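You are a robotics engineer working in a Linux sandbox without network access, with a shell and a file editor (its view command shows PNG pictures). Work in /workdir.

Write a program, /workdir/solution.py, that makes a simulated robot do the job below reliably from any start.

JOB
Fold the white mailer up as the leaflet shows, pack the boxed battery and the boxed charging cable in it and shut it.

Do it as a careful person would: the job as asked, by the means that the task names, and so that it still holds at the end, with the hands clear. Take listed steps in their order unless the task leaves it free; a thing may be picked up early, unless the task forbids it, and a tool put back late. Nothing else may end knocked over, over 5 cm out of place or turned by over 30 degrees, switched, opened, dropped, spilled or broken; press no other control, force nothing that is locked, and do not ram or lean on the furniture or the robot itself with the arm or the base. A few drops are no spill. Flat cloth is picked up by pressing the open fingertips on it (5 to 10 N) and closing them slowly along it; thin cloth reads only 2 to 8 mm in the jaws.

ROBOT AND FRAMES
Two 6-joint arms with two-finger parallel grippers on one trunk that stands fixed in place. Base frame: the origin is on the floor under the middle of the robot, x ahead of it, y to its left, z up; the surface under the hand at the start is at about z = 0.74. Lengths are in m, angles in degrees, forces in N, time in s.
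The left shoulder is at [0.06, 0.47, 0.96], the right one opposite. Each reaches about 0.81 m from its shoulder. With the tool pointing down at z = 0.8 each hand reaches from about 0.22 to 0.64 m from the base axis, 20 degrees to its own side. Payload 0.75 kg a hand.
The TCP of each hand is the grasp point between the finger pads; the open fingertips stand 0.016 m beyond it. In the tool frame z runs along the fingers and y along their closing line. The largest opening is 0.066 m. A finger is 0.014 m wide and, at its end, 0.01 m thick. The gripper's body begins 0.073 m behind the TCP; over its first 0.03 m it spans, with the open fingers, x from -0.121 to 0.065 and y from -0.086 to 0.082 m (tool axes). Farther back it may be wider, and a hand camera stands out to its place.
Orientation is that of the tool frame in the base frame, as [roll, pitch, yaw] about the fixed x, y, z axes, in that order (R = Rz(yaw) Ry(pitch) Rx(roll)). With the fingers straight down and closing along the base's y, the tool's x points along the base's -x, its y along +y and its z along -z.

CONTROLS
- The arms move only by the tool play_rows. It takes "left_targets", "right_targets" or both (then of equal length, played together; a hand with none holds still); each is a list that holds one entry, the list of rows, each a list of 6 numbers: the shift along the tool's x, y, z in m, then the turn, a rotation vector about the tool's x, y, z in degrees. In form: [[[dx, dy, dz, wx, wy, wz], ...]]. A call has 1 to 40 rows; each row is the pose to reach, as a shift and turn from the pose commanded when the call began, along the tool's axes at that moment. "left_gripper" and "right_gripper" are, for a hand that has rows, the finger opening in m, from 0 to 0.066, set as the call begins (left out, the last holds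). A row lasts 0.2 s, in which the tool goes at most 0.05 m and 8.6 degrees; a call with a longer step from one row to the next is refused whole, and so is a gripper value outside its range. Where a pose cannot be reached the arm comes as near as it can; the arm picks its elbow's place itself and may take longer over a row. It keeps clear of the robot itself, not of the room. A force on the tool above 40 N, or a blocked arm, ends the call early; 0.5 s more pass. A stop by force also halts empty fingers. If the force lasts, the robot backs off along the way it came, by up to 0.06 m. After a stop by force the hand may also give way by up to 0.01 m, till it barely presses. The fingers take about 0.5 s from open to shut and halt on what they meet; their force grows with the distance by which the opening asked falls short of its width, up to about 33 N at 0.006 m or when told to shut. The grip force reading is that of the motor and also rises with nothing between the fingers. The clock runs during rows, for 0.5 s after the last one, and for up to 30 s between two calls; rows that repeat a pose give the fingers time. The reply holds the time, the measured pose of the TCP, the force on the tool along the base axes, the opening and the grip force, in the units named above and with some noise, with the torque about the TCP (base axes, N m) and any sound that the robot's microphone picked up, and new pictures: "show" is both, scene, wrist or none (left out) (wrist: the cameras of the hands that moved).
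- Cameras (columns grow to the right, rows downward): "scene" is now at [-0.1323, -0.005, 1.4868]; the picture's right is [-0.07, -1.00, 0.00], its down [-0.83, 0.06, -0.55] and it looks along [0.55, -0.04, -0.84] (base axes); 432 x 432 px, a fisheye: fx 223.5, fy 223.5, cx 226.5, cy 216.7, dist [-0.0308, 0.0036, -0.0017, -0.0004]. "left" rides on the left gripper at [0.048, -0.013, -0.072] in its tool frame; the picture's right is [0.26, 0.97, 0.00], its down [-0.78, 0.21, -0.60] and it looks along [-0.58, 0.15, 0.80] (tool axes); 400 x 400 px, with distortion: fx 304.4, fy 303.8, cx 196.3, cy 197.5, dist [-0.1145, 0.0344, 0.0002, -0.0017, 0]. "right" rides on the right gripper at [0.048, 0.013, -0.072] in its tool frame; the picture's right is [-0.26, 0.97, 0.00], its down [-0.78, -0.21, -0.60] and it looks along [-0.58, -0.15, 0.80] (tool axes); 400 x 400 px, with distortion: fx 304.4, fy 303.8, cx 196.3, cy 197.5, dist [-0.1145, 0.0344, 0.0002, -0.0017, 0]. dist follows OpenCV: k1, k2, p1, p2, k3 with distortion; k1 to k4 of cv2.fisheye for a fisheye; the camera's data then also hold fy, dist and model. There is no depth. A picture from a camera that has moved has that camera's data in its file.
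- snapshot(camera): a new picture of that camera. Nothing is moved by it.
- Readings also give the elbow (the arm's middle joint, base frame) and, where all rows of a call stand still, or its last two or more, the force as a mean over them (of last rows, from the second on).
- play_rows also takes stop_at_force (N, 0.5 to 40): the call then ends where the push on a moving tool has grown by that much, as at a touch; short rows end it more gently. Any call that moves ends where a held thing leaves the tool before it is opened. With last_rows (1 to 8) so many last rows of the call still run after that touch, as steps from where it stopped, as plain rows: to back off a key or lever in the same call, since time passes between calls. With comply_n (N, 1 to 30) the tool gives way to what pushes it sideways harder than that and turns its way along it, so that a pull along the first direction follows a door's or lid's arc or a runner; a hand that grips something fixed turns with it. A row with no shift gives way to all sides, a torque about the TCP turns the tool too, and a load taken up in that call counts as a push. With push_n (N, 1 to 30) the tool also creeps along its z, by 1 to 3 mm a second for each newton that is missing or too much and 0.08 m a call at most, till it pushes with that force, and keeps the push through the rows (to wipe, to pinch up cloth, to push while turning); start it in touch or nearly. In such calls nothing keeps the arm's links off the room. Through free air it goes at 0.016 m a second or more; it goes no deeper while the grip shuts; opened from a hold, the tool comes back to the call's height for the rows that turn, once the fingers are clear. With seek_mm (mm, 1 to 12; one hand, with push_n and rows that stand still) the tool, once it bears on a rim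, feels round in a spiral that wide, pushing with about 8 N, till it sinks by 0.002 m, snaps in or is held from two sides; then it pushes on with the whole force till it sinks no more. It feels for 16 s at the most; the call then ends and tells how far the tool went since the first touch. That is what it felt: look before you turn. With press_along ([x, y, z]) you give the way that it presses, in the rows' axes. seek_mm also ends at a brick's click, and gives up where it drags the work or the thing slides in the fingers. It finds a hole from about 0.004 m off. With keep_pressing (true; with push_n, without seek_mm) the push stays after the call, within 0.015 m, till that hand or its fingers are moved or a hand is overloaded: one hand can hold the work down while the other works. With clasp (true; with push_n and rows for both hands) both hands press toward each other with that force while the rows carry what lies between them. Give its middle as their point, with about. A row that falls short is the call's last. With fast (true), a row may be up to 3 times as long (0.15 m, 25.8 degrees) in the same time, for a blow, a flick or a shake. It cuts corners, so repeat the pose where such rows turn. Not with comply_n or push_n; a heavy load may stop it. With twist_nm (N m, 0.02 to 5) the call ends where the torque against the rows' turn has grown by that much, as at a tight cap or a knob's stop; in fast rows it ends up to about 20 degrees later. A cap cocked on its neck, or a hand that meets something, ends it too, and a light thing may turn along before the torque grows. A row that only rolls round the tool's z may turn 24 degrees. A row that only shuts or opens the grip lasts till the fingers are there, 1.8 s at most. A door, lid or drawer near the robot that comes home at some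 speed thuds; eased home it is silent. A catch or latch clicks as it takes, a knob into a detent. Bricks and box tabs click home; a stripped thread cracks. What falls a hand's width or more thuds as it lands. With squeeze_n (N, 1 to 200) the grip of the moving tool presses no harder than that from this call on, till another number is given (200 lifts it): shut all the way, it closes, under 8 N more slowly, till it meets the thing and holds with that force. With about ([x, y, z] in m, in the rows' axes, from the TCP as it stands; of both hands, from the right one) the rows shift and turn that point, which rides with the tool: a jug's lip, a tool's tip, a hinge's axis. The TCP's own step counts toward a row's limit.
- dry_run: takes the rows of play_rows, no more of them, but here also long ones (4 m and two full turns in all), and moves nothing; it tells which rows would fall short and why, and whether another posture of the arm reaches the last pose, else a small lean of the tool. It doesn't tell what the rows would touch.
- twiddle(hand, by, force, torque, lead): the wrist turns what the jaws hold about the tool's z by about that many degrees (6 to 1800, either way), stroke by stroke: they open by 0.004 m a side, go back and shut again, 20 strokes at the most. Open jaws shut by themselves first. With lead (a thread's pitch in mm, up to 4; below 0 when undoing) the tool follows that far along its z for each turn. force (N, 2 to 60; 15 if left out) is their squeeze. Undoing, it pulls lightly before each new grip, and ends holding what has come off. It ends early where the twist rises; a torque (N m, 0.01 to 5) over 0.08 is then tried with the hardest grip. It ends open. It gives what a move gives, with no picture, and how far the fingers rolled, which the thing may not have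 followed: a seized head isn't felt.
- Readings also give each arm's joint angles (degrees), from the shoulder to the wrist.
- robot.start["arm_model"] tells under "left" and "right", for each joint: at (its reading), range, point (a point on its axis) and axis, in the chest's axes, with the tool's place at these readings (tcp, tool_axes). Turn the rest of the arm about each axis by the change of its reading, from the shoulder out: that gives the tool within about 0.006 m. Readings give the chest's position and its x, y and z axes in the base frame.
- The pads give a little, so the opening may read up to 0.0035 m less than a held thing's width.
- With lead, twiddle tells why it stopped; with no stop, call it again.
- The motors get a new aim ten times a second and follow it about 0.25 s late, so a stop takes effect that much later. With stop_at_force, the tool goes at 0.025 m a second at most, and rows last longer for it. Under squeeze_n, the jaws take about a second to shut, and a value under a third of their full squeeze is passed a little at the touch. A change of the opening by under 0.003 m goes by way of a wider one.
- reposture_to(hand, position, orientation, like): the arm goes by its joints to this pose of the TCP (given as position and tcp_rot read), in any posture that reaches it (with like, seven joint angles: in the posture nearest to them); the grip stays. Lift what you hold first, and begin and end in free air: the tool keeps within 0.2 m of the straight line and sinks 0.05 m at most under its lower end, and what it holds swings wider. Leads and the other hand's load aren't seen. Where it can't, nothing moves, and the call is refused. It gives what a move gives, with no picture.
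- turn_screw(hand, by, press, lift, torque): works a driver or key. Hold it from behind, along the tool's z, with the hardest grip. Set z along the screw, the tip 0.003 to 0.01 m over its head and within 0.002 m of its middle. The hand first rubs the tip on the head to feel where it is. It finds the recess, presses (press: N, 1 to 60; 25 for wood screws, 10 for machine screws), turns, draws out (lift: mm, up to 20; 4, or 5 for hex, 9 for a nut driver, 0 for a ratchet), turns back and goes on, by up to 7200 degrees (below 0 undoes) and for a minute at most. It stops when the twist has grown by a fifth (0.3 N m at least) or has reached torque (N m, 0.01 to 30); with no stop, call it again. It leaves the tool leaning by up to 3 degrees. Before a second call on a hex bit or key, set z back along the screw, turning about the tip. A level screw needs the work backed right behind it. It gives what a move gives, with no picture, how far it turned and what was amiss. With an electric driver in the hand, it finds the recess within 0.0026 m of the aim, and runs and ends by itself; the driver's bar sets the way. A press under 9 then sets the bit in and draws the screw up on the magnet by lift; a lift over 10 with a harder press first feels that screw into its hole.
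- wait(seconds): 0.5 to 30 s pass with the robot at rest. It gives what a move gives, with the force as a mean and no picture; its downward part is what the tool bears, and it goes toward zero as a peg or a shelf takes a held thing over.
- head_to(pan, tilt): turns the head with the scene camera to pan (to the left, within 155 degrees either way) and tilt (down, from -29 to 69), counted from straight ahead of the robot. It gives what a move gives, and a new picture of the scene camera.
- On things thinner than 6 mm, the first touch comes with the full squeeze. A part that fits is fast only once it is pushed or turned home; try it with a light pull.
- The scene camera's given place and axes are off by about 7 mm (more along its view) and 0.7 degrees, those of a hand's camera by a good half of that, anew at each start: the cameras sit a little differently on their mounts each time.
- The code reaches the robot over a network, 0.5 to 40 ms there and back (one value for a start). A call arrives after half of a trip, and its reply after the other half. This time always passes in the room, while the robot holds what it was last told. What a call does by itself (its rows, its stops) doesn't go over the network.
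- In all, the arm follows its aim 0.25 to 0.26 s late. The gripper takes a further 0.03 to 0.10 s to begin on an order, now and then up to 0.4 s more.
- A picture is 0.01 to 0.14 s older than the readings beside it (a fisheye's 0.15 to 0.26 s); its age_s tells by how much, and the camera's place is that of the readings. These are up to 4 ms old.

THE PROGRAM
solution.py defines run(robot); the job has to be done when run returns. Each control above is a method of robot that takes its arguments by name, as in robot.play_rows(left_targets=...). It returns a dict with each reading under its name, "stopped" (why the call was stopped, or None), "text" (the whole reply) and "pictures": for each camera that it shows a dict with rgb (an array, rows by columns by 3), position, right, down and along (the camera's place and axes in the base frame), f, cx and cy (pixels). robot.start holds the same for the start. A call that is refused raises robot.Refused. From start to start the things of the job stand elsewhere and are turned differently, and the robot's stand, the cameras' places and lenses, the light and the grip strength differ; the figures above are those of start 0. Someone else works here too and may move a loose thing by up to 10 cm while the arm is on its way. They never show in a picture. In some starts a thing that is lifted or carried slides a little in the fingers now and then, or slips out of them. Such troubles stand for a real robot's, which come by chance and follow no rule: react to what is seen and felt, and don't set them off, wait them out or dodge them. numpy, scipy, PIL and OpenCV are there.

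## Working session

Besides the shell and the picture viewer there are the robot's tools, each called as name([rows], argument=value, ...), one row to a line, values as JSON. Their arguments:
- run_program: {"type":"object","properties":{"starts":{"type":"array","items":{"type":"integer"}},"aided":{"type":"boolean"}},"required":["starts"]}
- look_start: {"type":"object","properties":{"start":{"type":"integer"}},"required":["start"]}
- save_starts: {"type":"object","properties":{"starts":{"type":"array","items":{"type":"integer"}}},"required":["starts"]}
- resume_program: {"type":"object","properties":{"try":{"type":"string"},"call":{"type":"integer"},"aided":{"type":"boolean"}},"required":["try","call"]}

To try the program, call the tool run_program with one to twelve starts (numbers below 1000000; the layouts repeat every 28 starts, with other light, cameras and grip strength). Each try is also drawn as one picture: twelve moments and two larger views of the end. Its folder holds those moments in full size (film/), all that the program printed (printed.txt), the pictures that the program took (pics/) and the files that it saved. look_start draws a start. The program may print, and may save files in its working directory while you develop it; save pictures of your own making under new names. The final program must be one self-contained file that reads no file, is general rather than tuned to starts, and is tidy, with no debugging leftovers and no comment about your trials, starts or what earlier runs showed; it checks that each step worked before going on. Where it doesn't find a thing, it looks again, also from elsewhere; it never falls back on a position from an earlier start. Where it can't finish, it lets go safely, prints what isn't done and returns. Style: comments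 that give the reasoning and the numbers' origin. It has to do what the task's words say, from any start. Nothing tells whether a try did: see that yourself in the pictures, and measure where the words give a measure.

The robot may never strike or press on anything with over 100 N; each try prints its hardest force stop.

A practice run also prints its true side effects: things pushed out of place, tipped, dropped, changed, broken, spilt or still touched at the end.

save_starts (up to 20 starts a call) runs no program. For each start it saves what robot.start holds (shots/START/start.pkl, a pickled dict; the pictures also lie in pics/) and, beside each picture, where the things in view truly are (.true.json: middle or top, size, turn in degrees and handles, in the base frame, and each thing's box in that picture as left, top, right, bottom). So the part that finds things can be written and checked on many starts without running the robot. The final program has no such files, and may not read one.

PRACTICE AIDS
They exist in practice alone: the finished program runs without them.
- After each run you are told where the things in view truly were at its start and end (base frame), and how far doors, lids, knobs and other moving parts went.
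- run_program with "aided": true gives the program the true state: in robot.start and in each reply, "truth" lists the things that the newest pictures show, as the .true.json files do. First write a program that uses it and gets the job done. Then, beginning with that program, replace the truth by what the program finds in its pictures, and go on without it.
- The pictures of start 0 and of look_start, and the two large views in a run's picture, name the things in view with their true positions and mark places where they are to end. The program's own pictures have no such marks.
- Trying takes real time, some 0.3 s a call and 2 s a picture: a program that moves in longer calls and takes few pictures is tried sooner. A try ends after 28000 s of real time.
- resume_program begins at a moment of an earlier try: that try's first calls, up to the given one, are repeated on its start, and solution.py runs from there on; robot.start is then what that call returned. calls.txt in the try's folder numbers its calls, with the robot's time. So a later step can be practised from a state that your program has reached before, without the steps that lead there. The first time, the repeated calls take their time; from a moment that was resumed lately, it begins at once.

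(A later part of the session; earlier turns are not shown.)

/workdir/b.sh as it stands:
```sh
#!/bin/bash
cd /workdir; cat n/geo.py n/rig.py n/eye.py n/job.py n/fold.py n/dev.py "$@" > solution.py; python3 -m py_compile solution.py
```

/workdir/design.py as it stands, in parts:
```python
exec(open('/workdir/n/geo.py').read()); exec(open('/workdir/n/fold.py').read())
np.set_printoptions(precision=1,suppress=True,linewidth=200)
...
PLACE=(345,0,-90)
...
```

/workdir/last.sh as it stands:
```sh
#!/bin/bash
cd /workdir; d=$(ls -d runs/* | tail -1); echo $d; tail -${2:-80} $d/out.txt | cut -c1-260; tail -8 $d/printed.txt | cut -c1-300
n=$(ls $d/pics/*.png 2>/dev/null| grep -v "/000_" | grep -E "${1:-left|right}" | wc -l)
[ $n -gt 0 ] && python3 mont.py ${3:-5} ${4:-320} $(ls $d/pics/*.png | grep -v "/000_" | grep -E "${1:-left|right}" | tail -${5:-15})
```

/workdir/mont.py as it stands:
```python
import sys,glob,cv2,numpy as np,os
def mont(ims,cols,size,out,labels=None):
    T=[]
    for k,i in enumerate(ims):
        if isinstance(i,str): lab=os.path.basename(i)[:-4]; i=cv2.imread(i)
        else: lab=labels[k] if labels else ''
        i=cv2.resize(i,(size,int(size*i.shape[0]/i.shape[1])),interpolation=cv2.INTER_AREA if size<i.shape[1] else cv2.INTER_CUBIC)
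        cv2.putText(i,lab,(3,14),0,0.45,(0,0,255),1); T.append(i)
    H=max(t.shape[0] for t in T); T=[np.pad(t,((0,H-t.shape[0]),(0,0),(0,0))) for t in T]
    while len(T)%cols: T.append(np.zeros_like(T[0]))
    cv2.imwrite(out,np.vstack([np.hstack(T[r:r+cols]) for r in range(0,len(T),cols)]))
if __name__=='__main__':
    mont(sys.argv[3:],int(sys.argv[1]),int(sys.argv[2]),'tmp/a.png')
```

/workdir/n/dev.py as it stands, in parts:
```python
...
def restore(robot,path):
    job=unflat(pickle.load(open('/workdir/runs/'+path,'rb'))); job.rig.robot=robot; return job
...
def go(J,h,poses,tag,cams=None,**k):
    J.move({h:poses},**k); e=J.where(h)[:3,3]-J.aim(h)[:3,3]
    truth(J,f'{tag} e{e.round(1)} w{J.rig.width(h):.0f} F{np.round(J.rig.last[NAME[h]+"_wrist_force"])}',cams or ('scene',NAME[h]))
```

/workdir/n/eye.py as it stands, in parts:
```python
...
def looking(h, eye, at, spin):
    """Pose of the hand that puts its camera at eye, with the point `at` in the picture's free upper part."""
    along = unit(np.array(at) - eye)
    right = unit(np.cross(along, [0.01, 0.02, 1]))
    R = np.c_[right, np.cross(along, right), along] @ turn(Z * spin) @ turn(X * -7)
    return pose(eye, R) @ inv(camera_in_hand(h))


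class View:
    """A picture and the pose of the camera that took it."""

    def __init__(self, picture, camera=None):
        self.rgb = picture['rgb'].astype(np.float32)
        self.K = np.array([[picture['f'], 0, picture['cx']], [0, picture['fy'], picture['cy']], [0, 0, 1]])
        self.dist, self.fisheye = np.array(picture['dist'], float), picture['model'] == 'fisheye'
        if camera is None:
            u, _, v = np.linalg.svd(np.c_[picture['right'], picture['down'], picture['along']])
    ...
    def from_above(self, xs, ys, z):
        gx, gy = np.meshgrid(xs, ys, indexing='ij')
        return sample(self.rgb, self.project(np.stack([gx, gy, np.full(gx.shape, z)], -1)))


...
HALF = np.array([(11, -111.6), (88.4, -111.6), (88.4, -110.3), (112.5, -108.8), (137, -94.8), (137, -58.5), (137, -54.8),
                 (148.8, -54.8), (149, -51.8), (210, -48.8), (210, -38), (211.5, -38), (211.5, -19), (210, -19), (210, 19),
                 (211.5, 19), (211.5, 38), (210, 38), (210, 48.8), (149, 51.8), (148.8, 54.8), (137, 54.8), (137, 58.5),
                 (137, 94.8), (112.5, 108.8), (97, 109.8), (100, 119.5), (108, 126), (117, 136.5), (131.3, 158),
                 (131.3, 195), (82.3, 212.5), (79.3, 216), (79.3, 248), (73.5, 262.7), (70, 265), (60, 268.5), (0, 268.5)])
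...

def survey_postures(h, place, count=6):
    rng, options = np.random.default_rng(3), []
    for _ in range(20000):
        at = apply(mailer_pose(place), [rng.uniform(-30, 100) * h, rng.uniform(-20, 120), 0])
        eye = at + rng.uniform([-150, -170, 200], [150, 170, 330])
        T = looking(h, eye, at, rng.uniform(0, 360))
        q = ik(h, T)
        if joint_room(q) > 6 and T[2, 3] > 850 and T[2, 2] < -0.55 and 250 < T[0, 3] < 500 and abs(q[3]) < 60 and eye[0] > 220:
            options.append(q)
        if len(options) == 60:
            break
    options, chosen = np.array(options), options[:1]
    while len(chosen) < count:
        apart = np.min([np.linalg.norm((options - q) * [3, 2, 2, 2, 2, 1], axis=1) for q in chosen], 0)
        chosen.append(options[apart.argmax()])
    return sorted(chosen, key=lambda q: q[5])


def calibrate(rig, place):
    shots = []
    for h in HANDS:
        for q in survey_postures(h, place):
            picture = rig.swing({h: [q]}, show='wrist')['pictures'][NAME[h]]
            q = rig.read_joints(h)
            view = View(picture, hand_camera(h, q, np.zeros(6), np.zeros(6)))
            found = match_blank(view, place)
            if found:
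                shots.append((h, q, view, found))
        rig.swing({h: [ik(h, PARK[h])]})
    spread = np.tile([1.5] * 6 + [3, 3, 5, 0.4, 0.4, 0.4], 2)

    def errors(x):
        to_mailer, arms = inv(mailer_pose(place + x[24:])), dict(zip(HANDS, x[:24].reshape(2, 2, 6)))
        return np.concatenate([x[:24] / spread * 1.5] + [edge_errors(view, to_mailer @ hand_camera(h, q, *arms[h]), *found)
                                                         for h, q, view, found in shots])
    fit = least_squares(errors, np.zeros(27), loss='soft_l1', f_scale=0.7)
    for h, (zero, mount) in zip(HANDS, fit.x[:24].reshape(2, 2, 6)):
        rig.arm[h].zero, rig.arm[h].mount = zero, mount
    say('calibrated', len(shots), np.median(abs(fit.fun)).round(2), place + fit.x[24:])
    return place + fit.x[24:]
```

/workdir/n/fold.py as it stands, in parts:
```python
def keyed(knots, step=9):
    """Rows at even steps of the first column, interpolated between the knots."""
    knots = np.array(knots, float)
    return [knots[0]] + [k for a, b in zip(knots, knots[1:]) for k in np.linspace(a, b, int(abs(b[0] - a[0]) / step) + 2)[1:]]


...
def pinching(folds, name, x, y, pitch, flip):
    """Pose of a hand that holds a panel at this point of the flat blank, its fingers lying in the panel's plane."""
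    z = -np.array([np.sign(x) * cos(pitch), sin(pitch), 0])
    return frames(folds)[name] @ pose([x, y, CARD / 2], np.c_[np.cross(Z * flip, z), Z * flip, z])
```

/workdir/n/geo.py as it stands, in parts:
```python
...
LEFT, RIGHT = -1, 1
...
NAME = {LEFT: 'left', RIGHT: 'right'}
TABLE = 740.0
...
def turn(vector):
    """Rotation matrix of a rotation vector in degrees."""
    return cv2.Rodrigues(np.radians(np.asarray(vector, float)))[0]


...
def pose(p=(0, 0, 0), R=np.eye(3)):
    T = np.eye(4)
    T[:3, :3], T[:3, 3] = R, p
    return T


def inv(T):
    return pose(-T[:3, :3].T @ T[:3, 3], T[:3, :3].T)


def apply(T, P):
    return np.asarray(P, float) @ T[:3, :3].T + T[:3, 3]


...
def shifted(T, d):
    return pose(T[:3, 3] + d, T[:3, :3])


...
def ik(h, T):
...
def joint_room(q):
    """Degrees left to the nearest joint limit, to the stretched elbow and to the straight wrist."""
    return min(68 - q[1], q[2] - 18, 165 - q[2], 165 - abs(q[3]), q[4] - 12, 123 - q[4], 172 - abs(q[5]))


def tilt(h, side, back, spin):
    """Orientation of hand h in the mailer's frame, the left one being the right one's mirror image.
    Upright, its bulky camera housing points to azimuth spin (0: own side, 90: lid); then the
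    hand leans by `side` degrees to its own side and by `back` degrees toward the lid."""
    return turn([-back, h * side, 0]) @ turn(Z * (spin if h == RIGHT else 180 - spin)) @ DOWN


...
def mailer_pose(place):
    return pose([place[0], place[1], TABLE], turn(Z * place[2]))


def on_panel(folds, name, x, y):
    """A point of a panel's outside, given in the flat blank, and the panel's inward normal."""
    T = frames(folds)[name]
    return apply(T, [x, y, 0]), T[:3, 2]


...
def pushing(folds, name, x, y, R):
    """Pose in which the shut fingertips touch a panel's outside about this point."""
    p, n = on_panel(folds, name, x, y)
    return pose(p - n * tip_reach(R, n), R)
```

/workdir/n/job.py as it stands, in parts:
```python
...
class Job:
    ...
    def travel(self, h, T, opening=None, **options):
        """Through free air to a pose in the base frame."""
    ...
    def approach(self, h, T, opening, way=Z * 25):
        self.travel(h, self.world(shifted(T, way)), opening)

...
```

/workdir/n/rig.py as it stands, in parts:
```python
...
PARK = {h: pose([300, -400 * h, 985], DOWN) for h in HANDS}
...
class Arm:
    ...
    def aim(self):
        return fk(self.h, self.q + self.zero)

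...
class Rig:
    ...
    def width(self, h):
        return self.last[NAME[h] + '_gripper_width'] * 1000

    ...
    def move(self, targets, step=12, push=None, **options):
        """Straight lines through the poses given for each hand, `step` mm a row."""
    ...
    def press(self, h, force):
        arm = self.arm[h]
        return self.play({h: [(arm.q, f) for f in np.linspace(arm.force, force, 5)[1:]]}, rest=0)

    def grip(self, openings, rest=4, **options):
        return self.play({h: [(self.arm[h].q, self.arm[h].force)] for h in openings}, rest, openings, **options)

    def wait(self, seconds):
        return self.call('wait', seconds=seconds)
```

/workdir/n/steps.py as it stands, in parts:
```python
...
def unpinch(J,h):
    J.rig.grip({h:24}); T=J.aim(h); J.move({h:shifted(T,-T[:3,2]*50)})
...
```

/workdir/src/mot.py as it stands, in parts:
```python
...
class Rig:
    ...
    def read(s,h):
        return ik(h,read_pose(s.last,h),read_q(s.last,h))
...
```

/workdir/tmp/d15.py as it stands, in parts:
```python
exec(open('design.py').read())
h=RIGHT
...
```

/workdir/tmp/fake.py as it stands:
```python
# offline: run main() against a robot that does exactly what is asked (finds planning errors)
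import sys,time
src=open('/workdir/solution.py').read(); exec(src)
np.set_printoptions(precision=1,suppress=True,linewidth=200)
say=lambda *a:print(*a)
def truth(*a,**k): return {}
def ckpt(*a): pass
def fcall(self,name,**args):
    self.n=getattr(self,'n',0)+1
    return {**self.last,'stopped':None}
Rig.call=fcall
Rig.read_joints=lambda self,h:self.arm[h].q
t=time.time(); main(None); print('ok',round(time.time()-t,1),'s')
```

```bash
cd /workdir; export OMP_NUM_THREADS=1; cat >> n/steps.py <<'E'
def tuck_grip(J,h,lid,tuck): return pinching({'back':J.folds['back'],'lid':lid,'tuck':tuck},'tuck',h*35,215.5+24,76,h)
def pinch_tuck(J,h):
    T=tuck_grip(J,h,J.folds.get('lid',0),0)
    J.approach(h,T,50,-T[:3,2]*50); J.move({h:T},step=8)
    J.rig.grip({h:0},squeeze_n=200); truth(J,f'tuck held {J.rig.width(h)}',('scene',NAME[-h]))
def wing(J,h,peak):
    n=('wing',h)
    def P(a0,a1): return [pushing({**J.folds,'lid':0,n:a},n,h*(82.3+36),111.6+60,tilt(h,*np.add((48,20,178),np.array((12,-35,-7))*max(a,0)/160))) for a, in keyed([[a0],[a1]],10)]
    J.approach(h,P(-22,0)[0],0,np.array([h*30,5,15]))
    go(J,h,P(-22,60),'w60',('scene','left','right'),step=7)
    go(J,h,P(60,peak),'peak',('scene','left','right'),step=7)
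    J.rig.wait(5)
    go(J,h,P(peak,66),'rest',('scene','left','right'),step=10)
    J.move({h:shifted(J.aim(h),np.array([h*25,0,10]))})
def bend_tuck(J,h):
    P=lambda *k:[tuck_grip(J,h,l,t) for t,l in keyed(k,6)]
    go(J,h,P((0,0),(100,-8)),'tuck',('scene','left','right'),step=7)
    J.rig.wait(5)
    go(J,h,P((100,-8),(60,0)),'tuck back',step=7)
    J.rig.grip({h:30}); T=J.aim(h); go(J,h,[shifted(T,-T[:3,2]*50)],'free',('scene','left','right'))
E
cat > n/e9.py <<'E'
def main(robot):
    J=restore(robot,'067_start5/ck_packed.pkl'); g=J.rig
    pinch_tuck(J,LEFT); wing(J,RIGHT,160); unpinch(J,LEFT); J.travel(LEFT,PARK[LEFT])
    J.folds['wing',RIGHT]=87
    pinch_tuck(J,RIGHT); wing(J,LEFT,160);J.folds['wing',LEFT]=87;  J.travel(LEFT,PARK[LEFT])
    ckpt(J,'wings')
    bend_tuck(J,RIGHT)
    ckpt(J,'tuck')
E
./b.sh n/steps.py n/e9.py; python3 tmp/fake.py
```

```text
ok 1.5 s
```

resume_program(try="runs/067_start5", call=348, aided=true)

```text
start 5: the program ran to its end; ended at 735 s after 60 calls; force stops 0; side effects: none; picture: runs/068_start5/film.png
truly, at the start (base frame, m): white mailer middle [0.304, -0.008, 0.741], turned -81.0 degrees; boxed battery middle [0.323, -0.343, 0.748], turned 127.0 degrees; white mailer inside top [0.308, -0.008, 0.742], turned -81.0 degrees; boxed charging cable middle [0.296, 0.302, 0.749], turned 161.0 degrees; white mailer right outer wall middle [0.321, -0.127, 0.741], turned to -0.0 degrees (shut 90.0, open 0.0); white mailer right wall top middle [0.326, -0.158, 0.741], turned to 0.0 degrees (shut 90.0, open 0.0); white mailer right inner wall middle [0.331, -0.188, 0.741], turned to 0.0 degrees (shut 90.0, open 0.0); white mailer right back ear middle [0.4, -0.107, 0.741], turned to 0.0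 degrees (shut 90.0, open 0.0); white mailer right front ear middle [0.24, -0.131, 0.741], turned to -0.0 degrees (shut 90.0, open 0.0); white mailer back wall middle [0.385, 0.004, 0.741], turned to -0.0 degrees (shut 90.0, open 0.0); white mailer front wall middle [0.222, -0.02, 0.741], turned to 0.0 degrees (shut 90.0, open 0.0); white mailer right lid wing middle [0.483, -0.087, 0.741], turned to 0.0 degrees (shut 90.0, open 0.0); white mailer left back ear middle [0.367, 0.114, 0.741], turned to 0.0 degrees (shut 90.0, open 0.0); white mailer left outer wall middle [0.286, 0.111, 0.741], turned to -0.0 degrees (shut 90.0, open 0.0); white mailer left wall top middle [0.281, 0.141, 0.741], turned to 0.0 degrees (shut 90.0, open 0.0); white mailer left inner wall middle [0.277, 0.172, 0.741], turned to 0.0 degrees (shut 90.0, open 0.0)
truly, at the end (base frame, m): white mailer middle [0.376, -0.006, 0.741], turned -87.0 degrees; boxed battery middle [0.382, -0.053, 0.75], turned -86.0 degrees; white mailer inside top [0.38, -0.006, 0.742], turned -87.0 degrees; boxed charging cable middle [0.375, 0.021, 0.751], turned 94.0 degrees; white mailer tuck flap middle [0.421, -0.004, 0.921], turned to 50.5 degrees (shut 90.0, open 0.0); white mailer lid middle [0.437, -0.003, 0.851], turned to 1.0 degrees (shut 90.0, open 0.0); white mailer left lid wing middle [0.411, 0.079, 0.854], turned to 89.4 degrees (shut 90.0, open 0.0); white mailer front wall middle [0.322, -0.009, 0.77], turned to 89.0 degrees (shut 90.0, open 0.0); white mailer back wall middle [0.431, -0.003, 0.77], turned to 85.6 degrees (shut 90.0, open 0.0); white mailer left inner wall middle [0.371, 0.08, 0.771], turned to 90.0 degrees (shut 90.0, open 0.0); white mailer left back ear middle [0.403, 0.084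, 0.77], turned to 89.4 degrees (shut 90.0, open 0.0); folded blue t-shirt middle [0.405, 0.546, 0.769], turned -89.0 degrees; folded blue t-shirt middle [0.411, 0.538, 0.749], turned -91.0 degrees; mailer leaflet middle [0.766, 0.013, 0.873], turned -90.0 degrees
truly, parts that move: white mailer right outer wall turns from 90 (shut) to 0 (open) degrees: -0 at the start, -0 to 89.5 on the way, 89.5 at the end; white mailer right wall top turns from 90 (shut) to 0 (open) degrees: 0 at the start, 0 to 91 on the way, 90.6 at the end; white mailer right inner wall turns from 90 (shut) to 0 (open) degrees: 0 at the start, 0 to 89.3 on the way, 89 at the end; white mailer right back ear turns from 90 (shut) to 0 (open) degrees: 0 at the start, 0 to 89.4 on the way, 89.4 at the end; white mailer right front ear turns from 90 (shut) to 0 (open) degrees: -0 at the start, -0 to 89.5 on the way, 89.5 at the end; white mailer back wall turns from 90 (shut) to 0 (open) degrees: -0 at the start, -0 to 85.7 on the way, 85.6 at the end; white mailer front wall turns from 90 (shut) to 0 (open) degrees: 0 at the start, 0 to 89.2 on the way, 89 at the end; white mailer right lid wing turns from 90 (shut) to 0 (open) degrees: 0 at the start, 0 to 160.5 on the way, 93.8 at the end
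```

```bash
cd /workdir; ./last.sh 'scene' 30 4 300 12
```

```text
runs/068_start5
T 354 tuck held 0.6 moved [-0.1 -0.2  0.1] front=89 back=86 lid=1 Lfe=90 Lw=1 Lo=90 Lt=89 Li=90 Ro=90 Rt=91
T 359 w60 e[1.4 3.2 0.6] w0 F[14.  6. -6.] moved [-1.3  0.  -0.6] Rfe=90 Rbe=89 Rw=48 Ri=89
T 363 peak e[ 1.5  0.5 -3. ] w0 F[-6. -7.  5.] moved [-0.1 -0.2  0.1] Rw=160
T 368 rest e[-0.1 -0.6 -1.9] w0 F[-11.  -5.   3.] moved [ 0.2 -0.4  0.3] Rw=94
T 378 tuck held 1.0 moved [-1.  -0.6  0.7] lid=0 tuck=1
T 384 w60 e[-1.3  3.5  0.4] w0 F[15. -5. -7.] moved [-3.6 -1.9  2.1] Lbe=89 Lw=47
T 388 peak e[-1.5  0.6 -2.2] w0 F[-8.  9.  7.] moved [ 0.8  0.6 -0.8] Lw=153
T 393 rest e[ 0.3 -0.6 -0.7] w0 F[-11.   6.   4.] moved [ 0.4  0.2 -0.1] Lw=90
CKPT wings call 395 t 718.0
T 399 tuck e[-0.5  0.3  0.7] w1 F[ -4. -12.   8.] moved [29.3 -0.1  0. ] lid=8 tuck=84
T 403 tuck back e[0.6 1.  1.2] w1 F[-2. -1. -2.] moved [14.9 -2.1  0. ] tilt 1 lid=6 tuck=54
T 408 free e[0.5 0.7 0.8] w30 F[ 6. 13. -5.] moved [ 0.9 -0.1 -0.1] lid=1 tuck=50
CKPT tuck call 408 t 734.6
```

```bash
cd /workdir; export OMP_NUM_THREADS=1; cat >> n/steps.py <<'E'
def on_tuck(J,h,lid,tuck,lean,w,d=30):
    f={'back':86,'lid':lid+4,'tuck':tuck}; R=tilt(h,0,lean,180); fwd=R[:,1]*np.sign(-R[1,1])
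    k=10*(lid+tuck+lean<90)
    return pose(on_panel(f,'tuck',h*12,215.5+d+k)[0]-fwd*(w/2+k),R)
def on_lid(J,h,lid,lean,w,a=40):
    f={'back':86,'lid':lid+4}; R=tilt(h,0,lean,180); fwd=R[:,1]*np.sign(-R[1,1])
    return pose(on_panel(f,'lid',h*12,215.5-a)[0]+fwd*w/2,R)
def close_lid(J,h):
    w=43; C=('scene','left','right')
    P=lambda *k:[on_tuck(J,h,l,t,b,w) for _,l,t,b in keyed(k,6)]
    J.approach(h,P((0,-3,32,0))[0],w,Z*20)
    go(J,h,P((0,-3,32,0),(20,-3,52,0),(55,5,85,0)),'85',C,step=6)
    go(J,h,P((0,5,85,0),(28,30,95,0)),'30',C,step=6)
    go(J,h,P((0,30,95,0),(24,47,110,0)),'47',C,step=6)
    go(J,h,P((0,47,110,0),(24,66,112,-18)),'66',C,step=5)
    say(on_tuck(J,h,66,112,-18,w)[:3,3],on_lid(J,h,66,-18,w)[:3,3])
    Q=lambda *k:[on_lid(J,h,l,b,w) for l,b in keyed(k,3)]
    go(J,h,Q((66,-18),(76,-2)),'76',C,step=4)
    go(J,h,Q((76,-2),(90,2)),'90',C,step=4)
    J.rig.press(h,-5*Z); J.rig.wait(8); truth(J,'pressed',C)
    J.rig.press(h,0*Z)
    go(J,h,[shifted(J.aim(h),Z*60)],'off',C)
    J.rig.wait(10); truth(J,'later',C)
E
cat > n/e9.py <<'E'
def main(robot):
    J=restore(robot,'068_start5/ck_tuck.pkl'); g=J.rig
    g.move({LEFT:looking(LEFT,np.array([330,230,960.]),[370,0,790],90)}) if 0 else None
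    close_lid(J,RIGHT)
E
./b.sh n/steps.py n/e9.py; python3 tmp/fake.py
```

```text
Traceback (most recent call last):
  File "/workdir/tmp/fake.py", line 13, in <module>
    t=time.time(); main(None); print('ok',round(time.time()-t,1),'s')
                   ~~~~^^^^^^
  File "<string>", line 938, in main
  File "<string>", line 922, in close_lid
  File "<string>", line 669, in approach
  File "<string>", line 632, in travel
  File "<string>", line 288, in joints
Failed: the right hand cannot reach a pose [ 51.  59.  12.  -3. 107. -42.]
```

resume_program(try="runs/068_start5", call=408, aided=true)

```text
start 5: the program ran to its end; ended at 735 s after 0 calls; force stops 0; side effects: none; picture: runs/069_start5/film.png
truly, at the start (base frame, m): white mailer middle [0.304, -0.008, 0.741], turned -81.0 degrees; boxed battery middle [0.323, -0.343, 0.748], turned 127.0 degrees; white mailer inside top [0.308, -0.008, 0.742], turned -81.0 degrees; boxed charging cable middle [0.296, 0.302, 0.749], turned 161.0 degrees; white mailer right outer wall middle [0.321, -0.127, 0.741], turned to -0.0 degrees (shut 90.0, open 0.0); white mailer right wall top middle [0.326, -0.158, 0.741], turned to 0.0 degrees (shut 90.0, open 0.0); white mailer right inner wall middle [0.331, -0.188, 0.741], turned to 0.0 degrees (shut 90.0, open 0.0); white mailer right back ear middle [0.4, -0.107, 0.741], turned to 0.0 degrees (shut 90.0, open 0.0); white mailer right front ear middle [0.24, -0.131, 0.741], turned to -0.0 degrees (shut 90.0, open 0.0); white mailer back wall middle [0.385, 0.004, 0.741], turned to -0.0 degrees (shut 90.0, open 0.0); white mailer front wall middle [0.222, -0.02, 0.741], turned to 0.0 degrees (shut 90.0, open 0.0); white mailer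 right lid wing middle [0.483, -0.087, 0.741], turned to 0.0 degrees (shut 90.0, open 0.0); white mailer left back ear middle [0.367, 0.114, 0.741], turned to 0.0 degrees (shut 90.0, open 0.0); white mailer left outer wall middle [0.286, 0.111, 0.741], turned to -0.0 degrees (shut 90.0, open 0.0); white mailer left wall top middle [0.281, 0.141, 0.741], turned to 0.0 degrees (shut 90.0, open 0.0); white mailer left inner wall middle [0.277, 0.172, 0.741], turned to 0.0 degrees (shut 90.0, open 0.0)
truly, at the end (base frame, m): white mailer middle [0.376, -0.006, 0.741], turned -87.0 degrees; boxed battery middle [0.382, -0.053, 0.75], turned -86.0 degrees; white mailer inside top [0.38, -0.006, 0.742], turned -87.0 degrees; boxed charging cable middle [0.375, 0.021, 0.751], turned 94.0 degrees; white mailer tuck flap middle [0.421, -0.004, 0.921], turned to 50.5 degrees (shut 90.0, open 0.0); white mailer lid middle [0.437, -0.003, 0.851], turned to 1.0 degrees (shut 90.0, open 0.0); white mailer left lid wing middle [0.411, 0.079, 0.854], turned to 89.4 degrees (shut 90.0, open 0.0); white mailer front wall middle [0.322, -0.009, 0.77], turned to 89.0 degrees (shut 90.0, open 0.0); white mailer back wall middle [0.431, -0.003, 0.77], turned to 85.6 degrees (shut 90.0, open 0.0); white mailer left inner wall middle [0.371, 0.08, 0.771], turned to 90.0 degrees (shut 90.0, open 0.0); white mailer left back ear middle [0.403, 0.084, 0.77], turned to 89.4 degrees (shut 90.0, open 0.0); folded blue t-shirt middle [0.405, 0.546, 0.769], turned -89.0 degrees; folded blue t-shirt middle [0.411, 0.538, 0.749], turned -91.0 degrees; mailer leaflet middle [0.766, 0.013, 0.873], turned -90.0 degrees
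truly, parts that move: white mailer right outer wall turns from 90 (shut) to 0 (open) degrees: -0 at the start, -0 to -0 on the way, -0 at the end; white mailer right wall top turns from 90 (shut) to 0 (open) degrees: 0 at the start, 0 to 0 on the way, 0 at the end; white mailer right inner wall turns from 90 (shut) to 0 (open) degrees: 0 at the start, 0 to 0 on the way, 0 at the end; white mailer right back ear turns from 90 (shut) to 0 (open) degrees: 0 at the start, 0 to 0 on the way, 0 at the end; white mailer right front ear turns from 90 (shut) to 0 (open) degrees: -0 at the start, -0 to -0 on the way, -0 at the end; white mailer back wall turns from 90 (shut) to 0 (open) degrees: -0 at the start, -0 to 85.7 on the way, 85.6 at the end; white mailer front wall turns from 90 (shut) to 0 (open) degrees: 0 at the start, 0 to 89.2 on the way, 89 at the end; white mailer right lid wing turns from 90 (shut) to 0 (open) degrees: 0 at the start, 0 to 160.5 on the way, 93.8 at the end
```

```bash
cd /workdir; ./last.sh 'scene|right' 30 6 250 18
```

```text
runs/069_start5
Traceback (most recent call last):
  File "solution.py", line 788, in run
    try: main(robot)
         ~~~~^^^^^^^
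  File "solution.py", line 938, in main
    close_lid(J,RIGHT)
    ~~~~~~~~~^^^^^^^^^
  File "solution.py", line 922, in close_lid
    J.approach(h,P((0,-3,32,0))[0],w,Z*20)
    ~~~~~~~~~~^^^^^^^^^^^^^^^^^^^^^^^^^^^^
  File "solution.py", line 669, in approach
    self.travel(h, self.world(shifted(T, way)), opening)
    ~~~~~~~~~~~^^^^^^^^^^^^^^^^^^^^^^^^^^^^^^^^^^^^^^^^^
  File "solution.py", line 632, in travel
    start, goal = arm.q, arm.joints(T)
                         ~~~~~~~~~~^^^
  File "solution.py", line 288, in joints
    raise Failed(f'the {NAME[self.h]} hand cannot reach a pose {q.round()}')
<run_path>.Failed: the right hand cannot reach a pose [ 51.  59.  12.  -3. 107. -42.]
```

```bash
cd /workdir; export OMP_NUM_THREADS=1; python3 - <<'E'
s=open('n/steps.py').read()
s=s.replace("R=tilt(h,0,lean,180); fwd=R[:,1]*np.sign(-R[1,1])\n    k=","R=turn(X*-lean)@tilt(h,14,0,180); fwd=R[:,1]*np.sign(-R[1,1])\n    k=")
s=s.replace("[0]-fwd*(w/2+k),R)","[0]-fwd*(w/2+k)+7*R[:,0]*np.sign(R[2,0]),R)")
s=s.replace("R=tilt(h,0,lean,180); fwd=R[:,1]*np.sign(-R[1,1])\n    return","R=turn(X*-lean)@tilt(h,14,0,180); fwd=R[:,1]*np.sign(-R[1,1])\n    return")
s=s.replace("[0]+fwd*w/2,R)","[0]+fwd*w/2+7*R[:,0]*np.sign(R[2,0]),R)")
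s=s.replace("h*12,215.5","h*5,215.5")
open('n/steps.py','w').write(s)
E
./b.sh n/steps.py n/e9.py; python3 tmp/fake.py
```

```text
Traceback (most recent call last):
  File "/workdir/tmp/fake.py", line 13, in <module>
    t=time.time(); main(None); print('ok',round(time.time()-t,1),'s')
                   ~~~~^^^^^^
  File "<string>", line 938, in main
  File "<string>", line 922, in close_lid
  File "<string>", line 669, in approach
  File "<string>", line 632, in travel
  File "<string>", line 288, in joints
Failed: the right hand cannot reach a pose [ 48.  58.  12.   7.  97. -42.]
```

```bash
cd /workdir; export OMP_NUM_THREADS=1; sed -i 's/tilt(h,14,0,180)/tilt(h,16,0,180)/g; s/(0,-3,32,0)/(0,-3,32,-10)/g; s/(20,-3,52,0)/(20,-3,52,-8)/; s/J.approach(h,P((0,-3,32,-10))\[0\],w,Z\*20)/J.approach(h,P((0,-3,32,-10))[0],w,Z*8)/' n/steps.py
./b.sh n/steps.py n/e9.py; python3 tmp/fake.py
```

```text
[ -1.7 -19.4  79.5] [ -1.7 -21.4  80.8]
ok 0.3 s
```

resume_program(try="runs/068_start5", call=408, aided=true)

```text
start 5: the program ran to its end; ended at 781 s after 40 calls; force stops 0; side effects: none; picture: runs/070_start5/film.png
truly, at the start (base frame, m): white mailer middle [0.304, -0.008, 0.741], turned -81.0 degrees; boxed battery middle [0.323, -0.343, 0.748], turned 127.0 degrees; white mailer inside top [0.308, -0.008, 0.742], turned -81.0 degrees; boxed charging cable middle [0.296, 0.302, 0.749], turned 161.0 degrees; white mailer right outer wall middle [0.321, -0.127, 0.741], turned to -0.0 degrees (shut 90.0, open 0.0); white mailer right wall top middle [0.326, -0.158, 0.741], turned to 0.0 degrees (shut 90.0, open 0.0); white mailer right inner wall middle [0.331, -0.188, 0.741], turned to 0.0 degrees (shut 90.0, open 0.0);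 white mailer right back ear middle [0.4, -0.107, 0.741], turned to 0.0 degrees (shut 90.0, open 0.0); white mailer right front ear middle [0.24, -0.131, 0.741], turned to -0.0 degrees (shut 90.0, open 0.0); white mailer back wall middle [0.385, 0.004, 0.741], turned to -0.0 degrees (shut 90.0, open 0.0); white mailer front wall middle [0.222, -0.02, 0.741], turned to 0.0 degrees (shut 90.0, open 0.0); white mailer right lid wing middle [0.483, -0.087, 0.741], turned to 0.0 degrees (shut 90.0, open 0.0); white mailer left back ear middle [0.367, 0.114, 0.741], turned to 0.0 degrees (shut 90.0, open 0.0); white mailer left outer wall middle [0.286, 0.111, 0.741], turned to -0.0 degrees (shut 90.0, open 0.0); white mailer left wall top middle [0.281, 0.141, 0.741], turned to 0.0 degrees (shut 90.0, open 0.0); white mailer left inner wall middle [0.277, 0.172, 0.741], turned to 0.0 degrees (shut 90.0, open 0.0)
truly, at the end (base frame, m): white mailer inside top [0.384, -0.006, 0.742], turned -88.0 degrees; white mailer lid middle [0.385, -0.006, 0.797], turned to 96.5 degrees (shut 90.0, open 0.0); white mailer tuck flap middle [0.331, -0.008, 0.769], turned to 82.5 degrees (shut 90.0, open 0.0); white mailer front wall middle [0.326, -0.008, 0.77], turned to 88.9 degrees (shut 90.0, open 0.0); white mailer left wall top middle [0.376, 0.083, 0.799], turned to 89.3 degrees (shut 90.0, open 0.0); white mailer back wall middle [0.435, -0.004, 0.77], turned to 85.7 degrees (shut 90.0, open 0.0); white mailer left inner wall middle [0.377, 0.08, 0.771], turned to 90.0 degrees (shut 90.0, open 0.0); white mailer left front ear middle [0.346, 0.081, 0.769], turned to 89.5 degrees (shut 90.0, open 0.0); white mailer left outer wall middle [0.376, 0.085, 0.77], turned to 89.5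 degrees (shut 90.0, open 0.0); folded blue t-shirt middle [0.405, 0.546, 0.769], turned -89.0 degrees; folded blue t-shirt middle [0.411, 0.538, 0.749], turned -91.0 degrees; mailer leaflet middle [0.766, 0.013, 0.873], turned -90.0 degrees
truly, parts that move: white mailer right outer wall turns from 90 (shut) to 0 (open) degrees: -0 at the start, -0 to -0 on the way, -0 at the end; white mailer right wall top turns from 90 (shut) to 0 (open) degrees: 0 at the start, 0 to 0 on the way, 0 at the end; white mailer right inner wall turns from 90 (shut) to 0 (open) degrees: 0 at the start, 0 to 0 on the way, 0 at the end; white mailer right back ear turns from 90 (shut) to 0 (open) degrees: 0 at the start, 0 to 0 on the way, 0 at the end; white mailer right front ear turns from 90 (shut) to 0 (open) degrees: -0 at the start, -0 to -0 on the way, -0 at the end; white mailer back wall turns from 90 (shut) to 0 (open) degrees: -0 at the start, -0 to 85.7 on the way, 85.7 at the end; white mailer front wall turns from 90 (shut) to 0 (open) degrees: 0 at the start, 0 to 89 on the way, 88.9 at the end; white mailer right lid wing turns from 90 (shut) to 0 (open) degrees: 0 at the start, 0 to 0 on the way, 0 at the end
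```

```bash
cd /workdir; ./last.sh 'scene|right' 30 6 250 18
```

```text
runs/070_start5
T 414 85 e[ 0.7 -0.6  0. ] w43 F[-5. -4.  2.] moved [-0.1 -0.9  0.1] front=89 back=86 lid=8 tuck=84 Lfe=90 Lbe=89 Lw=89 Lt=89 Li=90
T 418 30 e[-0.3  0.5  4.1] w43 F[13. 17. -0.] moved [ 0.  0. -0.] lid=30 tuck=89
T 422 47 e[-1.7 -0.8  2.7] w43 F[2. 3. 8.] moved [ 0.5  0.8 -0. ] lid=49 tuck=103
T 426 66 e[-1.9 -0.9  4.4] w43 F[ 7. 14.  0.] moved [ 2.4  1.  -0.9] lid=66 Lo=90
[ -1.7 -19.4  79.5] [ -1.7 -21.4  80.8]
T 430 76 e[-1.2  0.1  2.2] w43 F[-10. -14.   3.] moved [ 1.   0.3 -0. ] lid=76 tuck=96
T 434 90 e[-0.6 -0.8  0.5] w43 F[-12. -14.   3.] moved [-0.2  0.1 -0. ] lid=91 tuck=88
T 439 pressed moved [ 0.1 -1.3  0.1] lid=97 tuck=82
T 444 off e[1.4 0.8 1. ] w43 F[-2. -3. -7.] moved [ 0.3 -0.  -0. ] 
T 448 later moved [-0.  0. -0.] 
```

View /workdir/tmp/a.png

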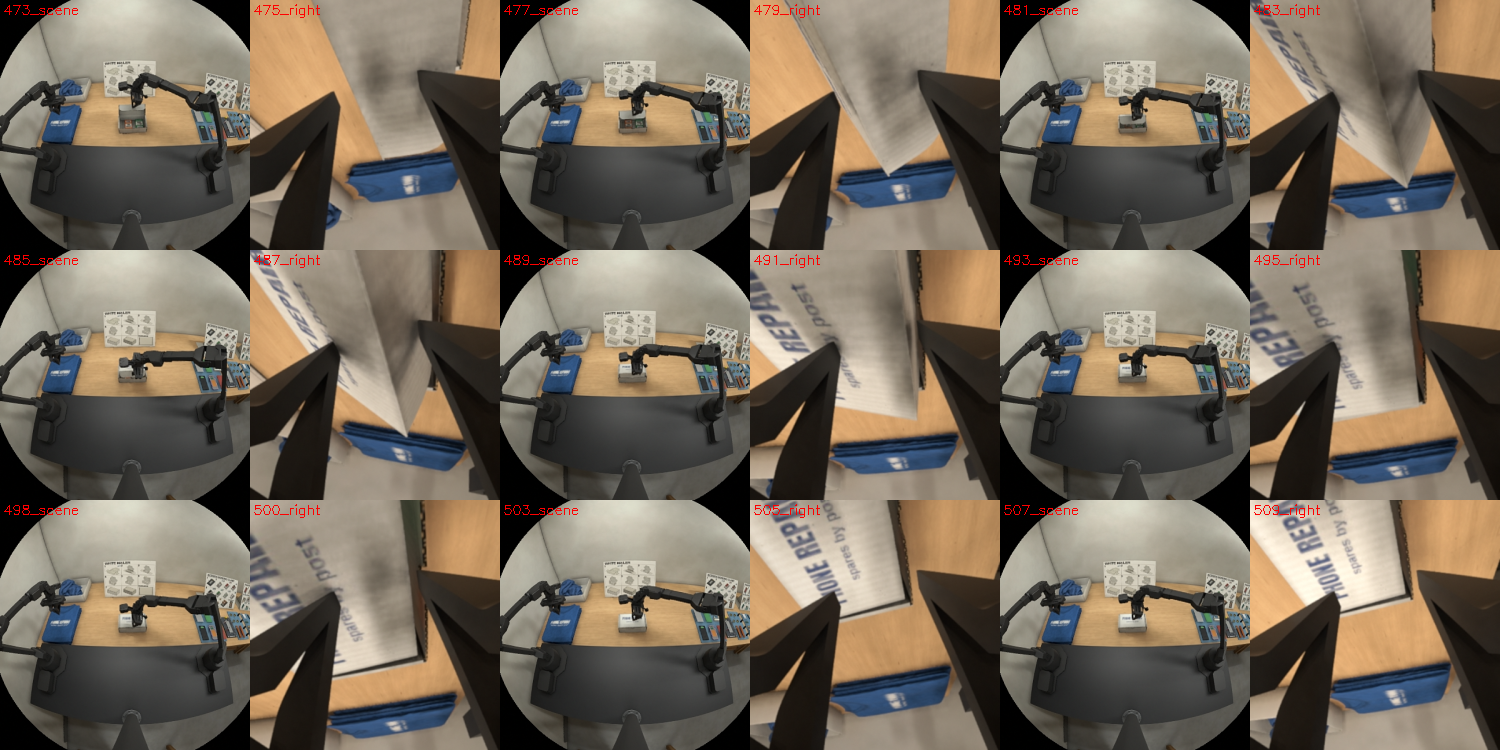

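```bash
cd /workdir; export OMP_NUM_THREADS=1
cat n/e1.py; cat > tmp/q.py <<'E'
exec(open('design.py').read())
src=open('n/eye.py').read(); exec(src[:src.index('class View')])
h=RIGHT; B=mailer_pose(PLACE)
for eye,at in (((170,-70,270),(50,15,20)),((210,-40,230),(50,15,20)),((120,-110,260),(40,10,20)),((110,0,290),(60,0,0))):
    out=[]
    for spin in range(0,360,30):
        T=looking(h,apply(B,eye),apply(B,at),spin); q=ik(h,T)
        if joint_room(q)>8: print(eye,spin,round(joint_room(q)),q.round(),(inv(B)@T)[:3,3].round(),(inv(B)@T)[:3,2].round(1))
E
python3 tmp/q.py
```

```text
def main(robot):
    J=restore(robot,'018_start2/ck_cal.pkl'); g=J.rig; del J.bias; truth(J)
    for k in range(2):
        for h in HANDS: J.hold(h,120,0,15,-30,opening=0,force=4)
        say([J.where(h)[:3,3] for h in HANDS])
        G={h:J.aim(h) for h in HANDS}; goal=np.array([345,0,-90.])
        g.move({h:[mailer_pose(p)@G[h] for p in np.linspace(J.place,goal,6)[1:]] for h in HANDS},step=5)
        J.place=goal; say([J.where(h)[:3,3] for h in HANDS])
        for h in HANDS: J.let_go(h)
        truth(J)
    ckpt(J,'canon')
(170, -70, 270) 30 15 [  66.   -2.  140. -116.   27.  -42.] [128. -40. 183.] [-0.5  0.7 -0.5]
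(170, -70, 270) 60 26 [ 73.   2. 130. -77.  38. -49.] [128. -40. 183.] [-0.3  0.7 -0.6]
(170, -70, 270) 90 38 [ 73.   6. 118. -52.  50. -46.] [128. -40. 183.] [-0.1  0.7 -0.7]
(170, -70, 270) 120 48 [ 68.  10. 106. -33.  60. -39.] [128. -40. 183.] [ 0.1  0.5 -0.9]
(170, -70, 270) 150 55 [ 62.  13.  98. -16.  67. -28.] [128. -40. 183.] [ 0.1  0.2 -1. ]
(170, -70, 270) 180 53 [ 54.  14.  94.  -0.  70. -15.] [128. -40. 183.] [-0.  0. -1.]
(170, -70, 270) 210 55 [47. 13. 97. 16. 68. -3.] [128. -40. 183.] [-0.2 -0.2 -1. ]
(170, -70, 270) 240 49 [ 40.  10. 106.  32.  61.   8.] [128. -41. 183.] [-0.4 -0.2 -0.9]
(170, -70, 270) 270 39 [ 36.   6. 117.  52.  51.  16.] [128. -41. 183.] [-0.6 -0.1 -0.8]
(170, -70, 270) 300 27 [ 36.   2. 130.  76.  39.  19.] [128. -41. 183.] [-0.8  0.  -0.6]
(170, -70, 270) 330 16 [ 42.  -2. 140. 114.  28.  14.] [128. -41. 183.] [-0.8  0.3 -0.5]
(210, -40, 230) 0 20 [ 33.  11. 145. 132.  50.   5.] [150. -20. 151.] [-0.9  0.3 -0.4]
(210, -40, 230) 60 16 [  58.    3.  145. -148.   28.    6.] [150. -19. 151.] [-0.6  0.6 -0.5]
(210, -40, 230) 90 12 [ 62.   2. 135. -88.  24. -24.] [150. -19. 151.] [-0.4  0.6 -0.7]
(210, -40, 230) 120 21 [ 61.   4. 124. -42.  33. -44.] [150. -19. 151.] [-0.2  0.5 -0.8]
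(210, -40, 230) 150 32 [ 56.   7. 113. -15.  44. -46.] [150. -19. 151.] [-0.1  0.3 -0.9]
(210, -40, 230) 180 42 [ 48.  11. 106.   5.  54. -40.] [150. -19. 151.] [-0.2  0.1 -1. ]
(210, -40, 230) 210 48 [ 41.  14. 104.  22.  60. -31.] [150. -19. 151.] [-0.3 -0.2 -0.9]
(210, -40, 230) 240 50 [ 33.  16. 107.  39.  62. -21.] [150. -19. 151.] [-0.5 -0.3 -0.8]
(210, -40, 230) 270 49 [ 28.  16. 114.  57.  61. -13.] [150. -20. 151.] [-0.7 -0.3 -0.7]
(210, -40, 230) 300 41 [ 25.  15. 124.  78.  58.  -7.] [150. -20. 151.] [-0.8 -0.2 -0.5]
(210, -40, 230) 330 29 [ 26.  14. 136. 102.  55.  -2.] [150. -20. 151.] [-0.9  0.1 -0.4]
(120, -110, 260) 0 26 [  77.    6.  135. -107.   38.  -59.] [ 91. -67. 173.] [-0.5  0.7 -0.5]
(120, -110, 260) 30 39 [ 82.  11. 125. -82.  51. -52.] [ 91. -67. 174.] [-0.3  0.8 -0.5]
(120, -110, 260) 60 50 [ 83.  16. 112. -62.  62. -43.] [ 91. -66. 174.] [-0.   0.8 -0.6]
(120, -110, 260) 90 48 [ 79.  20. 100. -45.  70. -32.] [ 91. -66. 174.] [ 0.2  0.7 -0.7]
(120, -110, 260) 120 46 [ 74.  22.  91. -30.  76. -19.] [ 91. -66. 173.] [ 0.2  0.4 -0.9]
(120, -110, 260) 150 47 [ 67.  21.  88. -16.  76.  -4.] [ 91. -66. 173.] [ 0.2  0.2 -1. ]
(120, -110, 260) 180 50 [61. 18. 91. -1. 70. 12.] [ 91. -67. 173.] [-0.  0. -1.]
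(120, -110, 260) 210 47 [ 55.  13. 100.  13.  59.  25.] [ 91. -67. 173.] [-0.2 -0.1 -1. ]
(120, -110, 260) 240 31 [ 50.   7. 113.  30.  43.  35.] [ 91. -67. 173.] [-0.5 -0.  -0.9]
(120, -110, 260) 270 14 [ 50.   2. 125.  54.  26.  38.] [ 91. -67. 173.] [-0.7  0.1 -0.8]
(120, -110, 260) 330 10 [  66.    1.  139. -143.   22.  -60.] [ 91. -67. 173.] [-0.7  0.5 -0.5]
(110, 0, 290) 0 29 [ 41.   9. 110.  45.  41.  89.] [ 93.  -0. 190.] [-0.6  0.  -0.8]
(110, 0, 290) 30 12 [ 49.   5. 116.  24.  24. 139.] [ 93.  -0. 190.] [-0.6  0.3 -0.8]
(110, 0, 290) 60 17 [  57.    6.  113.  -21.   29. -147.] [ 92.  -0. 190.] [-0.4  0.4 -0.8]
(110, 0, 290) 90 37 [  63.   12.  103.  -31.   49. -109.] [ 93.   0. 190.] [-0.1  0.5 -0.9]
(110, 0, 290) 120 47 [ 64.  21.  87. -27.  69. -86.] [ 93.   0. 190.] [ 0.1  0.4 -0.9]
(110, 0, 290) 150 35 [ 62.  31.  70. -19.  88. -67.] [ 93.   0. 190.] [ 0.3  0.2 -0.9]
(110, 0, 290) 180 20 [ 57.  39.  55. -10. 103. -46.] [ 93.   0. 190.] [ 0.3 -0.  -0.9]
(110, 0, 290) 210 12 [ 52.  44.  46.   3. 111. -21.] [ 93.   0. 190.] [ 0.3 -0.3 -0.9]
(110, 0, 290) 240 15 [ 46.  42.  51.  16. 108.   4.] [ 93.   0. 190.] [ 0.1 -0.4 -0.9]
(110, 0, 290) 270 27 [41. 35. 65. 27. 96. 25.] [ 93.  -0. 190.] [-0.2 -0.5 -0.9]
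(110, 0, 290) 300 41 [38. 27. 82. 36. 79. 44.] [ 93.  -0. 190.] [-0.4 -0.4 -0.8]
(110, 0, 290) 330 49 [37. 17. 98. 43. 61. 63.] [ 93.  -0. 190.] [-0.6 -0.2 -0.8]
```

```bash
cd /workdir; export OMP_NUM_THREADS=1; cat > tmp/lay.py <<'E'
import json,pickle
exec(open('n/geo.py').read()); src=open('n/eye.py').read(); exec(src[:src.index('def survey_postures')])
ims=[]
for k in range(20):
    st=pickle.load(open(f'shots/{k}/start.pkl','rb')); v=View(st['pictures']['scene'])
    t={x['name']:x for c in ('left','right','scene') for x in (lambda j:j if isinstance(j,list) else j['things'])(json.load(open(f'shots/{k}/pics/000_{c}.true.json')))}
    xs,ys=np.arange(750,100,-3.),np.arange(560,-560,-3.)
    im=v.from_above(xs,ys,TABLE).clip(0,255).astype(np.uint8)[...,::-1].copy()
    o=apply(mailer_pose((345,0,-90)),np.c_[np.r_[HALF,HALF[::-1]*[-1,1]],np.zeros(2*len(HALF))])
    cv2.polylines(im,[np.c_[(560-o[:,1])/3,(750-o[:,0])/3].astype(np.int32)],True,(0,0,255))
    cv2.putText(im,str(k),(3,15),0,0.5,(0,0,255)); ims.append(im)
    print(k,*[(np.array(t[n]['centre'][:2])*1000).round().astype(int).tolist()+[int(t[n]['yaw'])] if n in t else None for n in ('white mailer','boxed battery','boxed charging cable')])
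cv2.imwrite('tmp/a.png',np.vstack([np.hstack(ims[i:i+4]) for i in range(0,20,4)]))
E
python3 tmp/lay.py
```

```text
0 [354, -3, -66] [414, -304, -157] [390, 247, -104]
1 [297, -115, -110] [449, -424, -97] [310, 158, 93]
2 [365, 10, -100] [450, -310, -30] [344, 289, 66]
3 [351, -7, -56] [363, -340, 131] [379, 253, 56]
4 [288, 27, -111] [321, -375, -117] [510, 336, -18]
5 [304, -8, -81] [323, -343, 127] [296, 302, 161]
6 [333, -18, -74] [557, -361, 66] [316, 289, 64]
7 [349, -92, -108] [298, -350, 45] [504, 246, 80]
8 [337, -63, -89] [456, -395, -55] [355, 252, -154]
9 [350, 7, -124] [399, -312, 23] [253, 338, -25]
10 [405, -83, -123] [500, -357, 164] [536, 292, 81]
11 [356, 86, -102] [336, -231, -92] [383, 418, -177]
12 [297, 68, -91] [538, -212, 123] [521, 329, 27]
13 [335, 20, -86] [378, -295, -40] [254, 341, 105]
14 [330, -20, -94] [405, -374, -169] [379, 264, -90]
15 [346, -71, -78] [334, -367, 120] [355, 241, 125]
16 [311, -53, -81] [417, -309, -11] [273, 239, 72]
17 [358, -87, -90] [325, -464, 175] [469, 268, -71]
18 [340, -35, -99] [527, -253, -64] [428, 258, 62]
19 [347, -59, -66] [391, -461, 129] [289, 207, -110]
```

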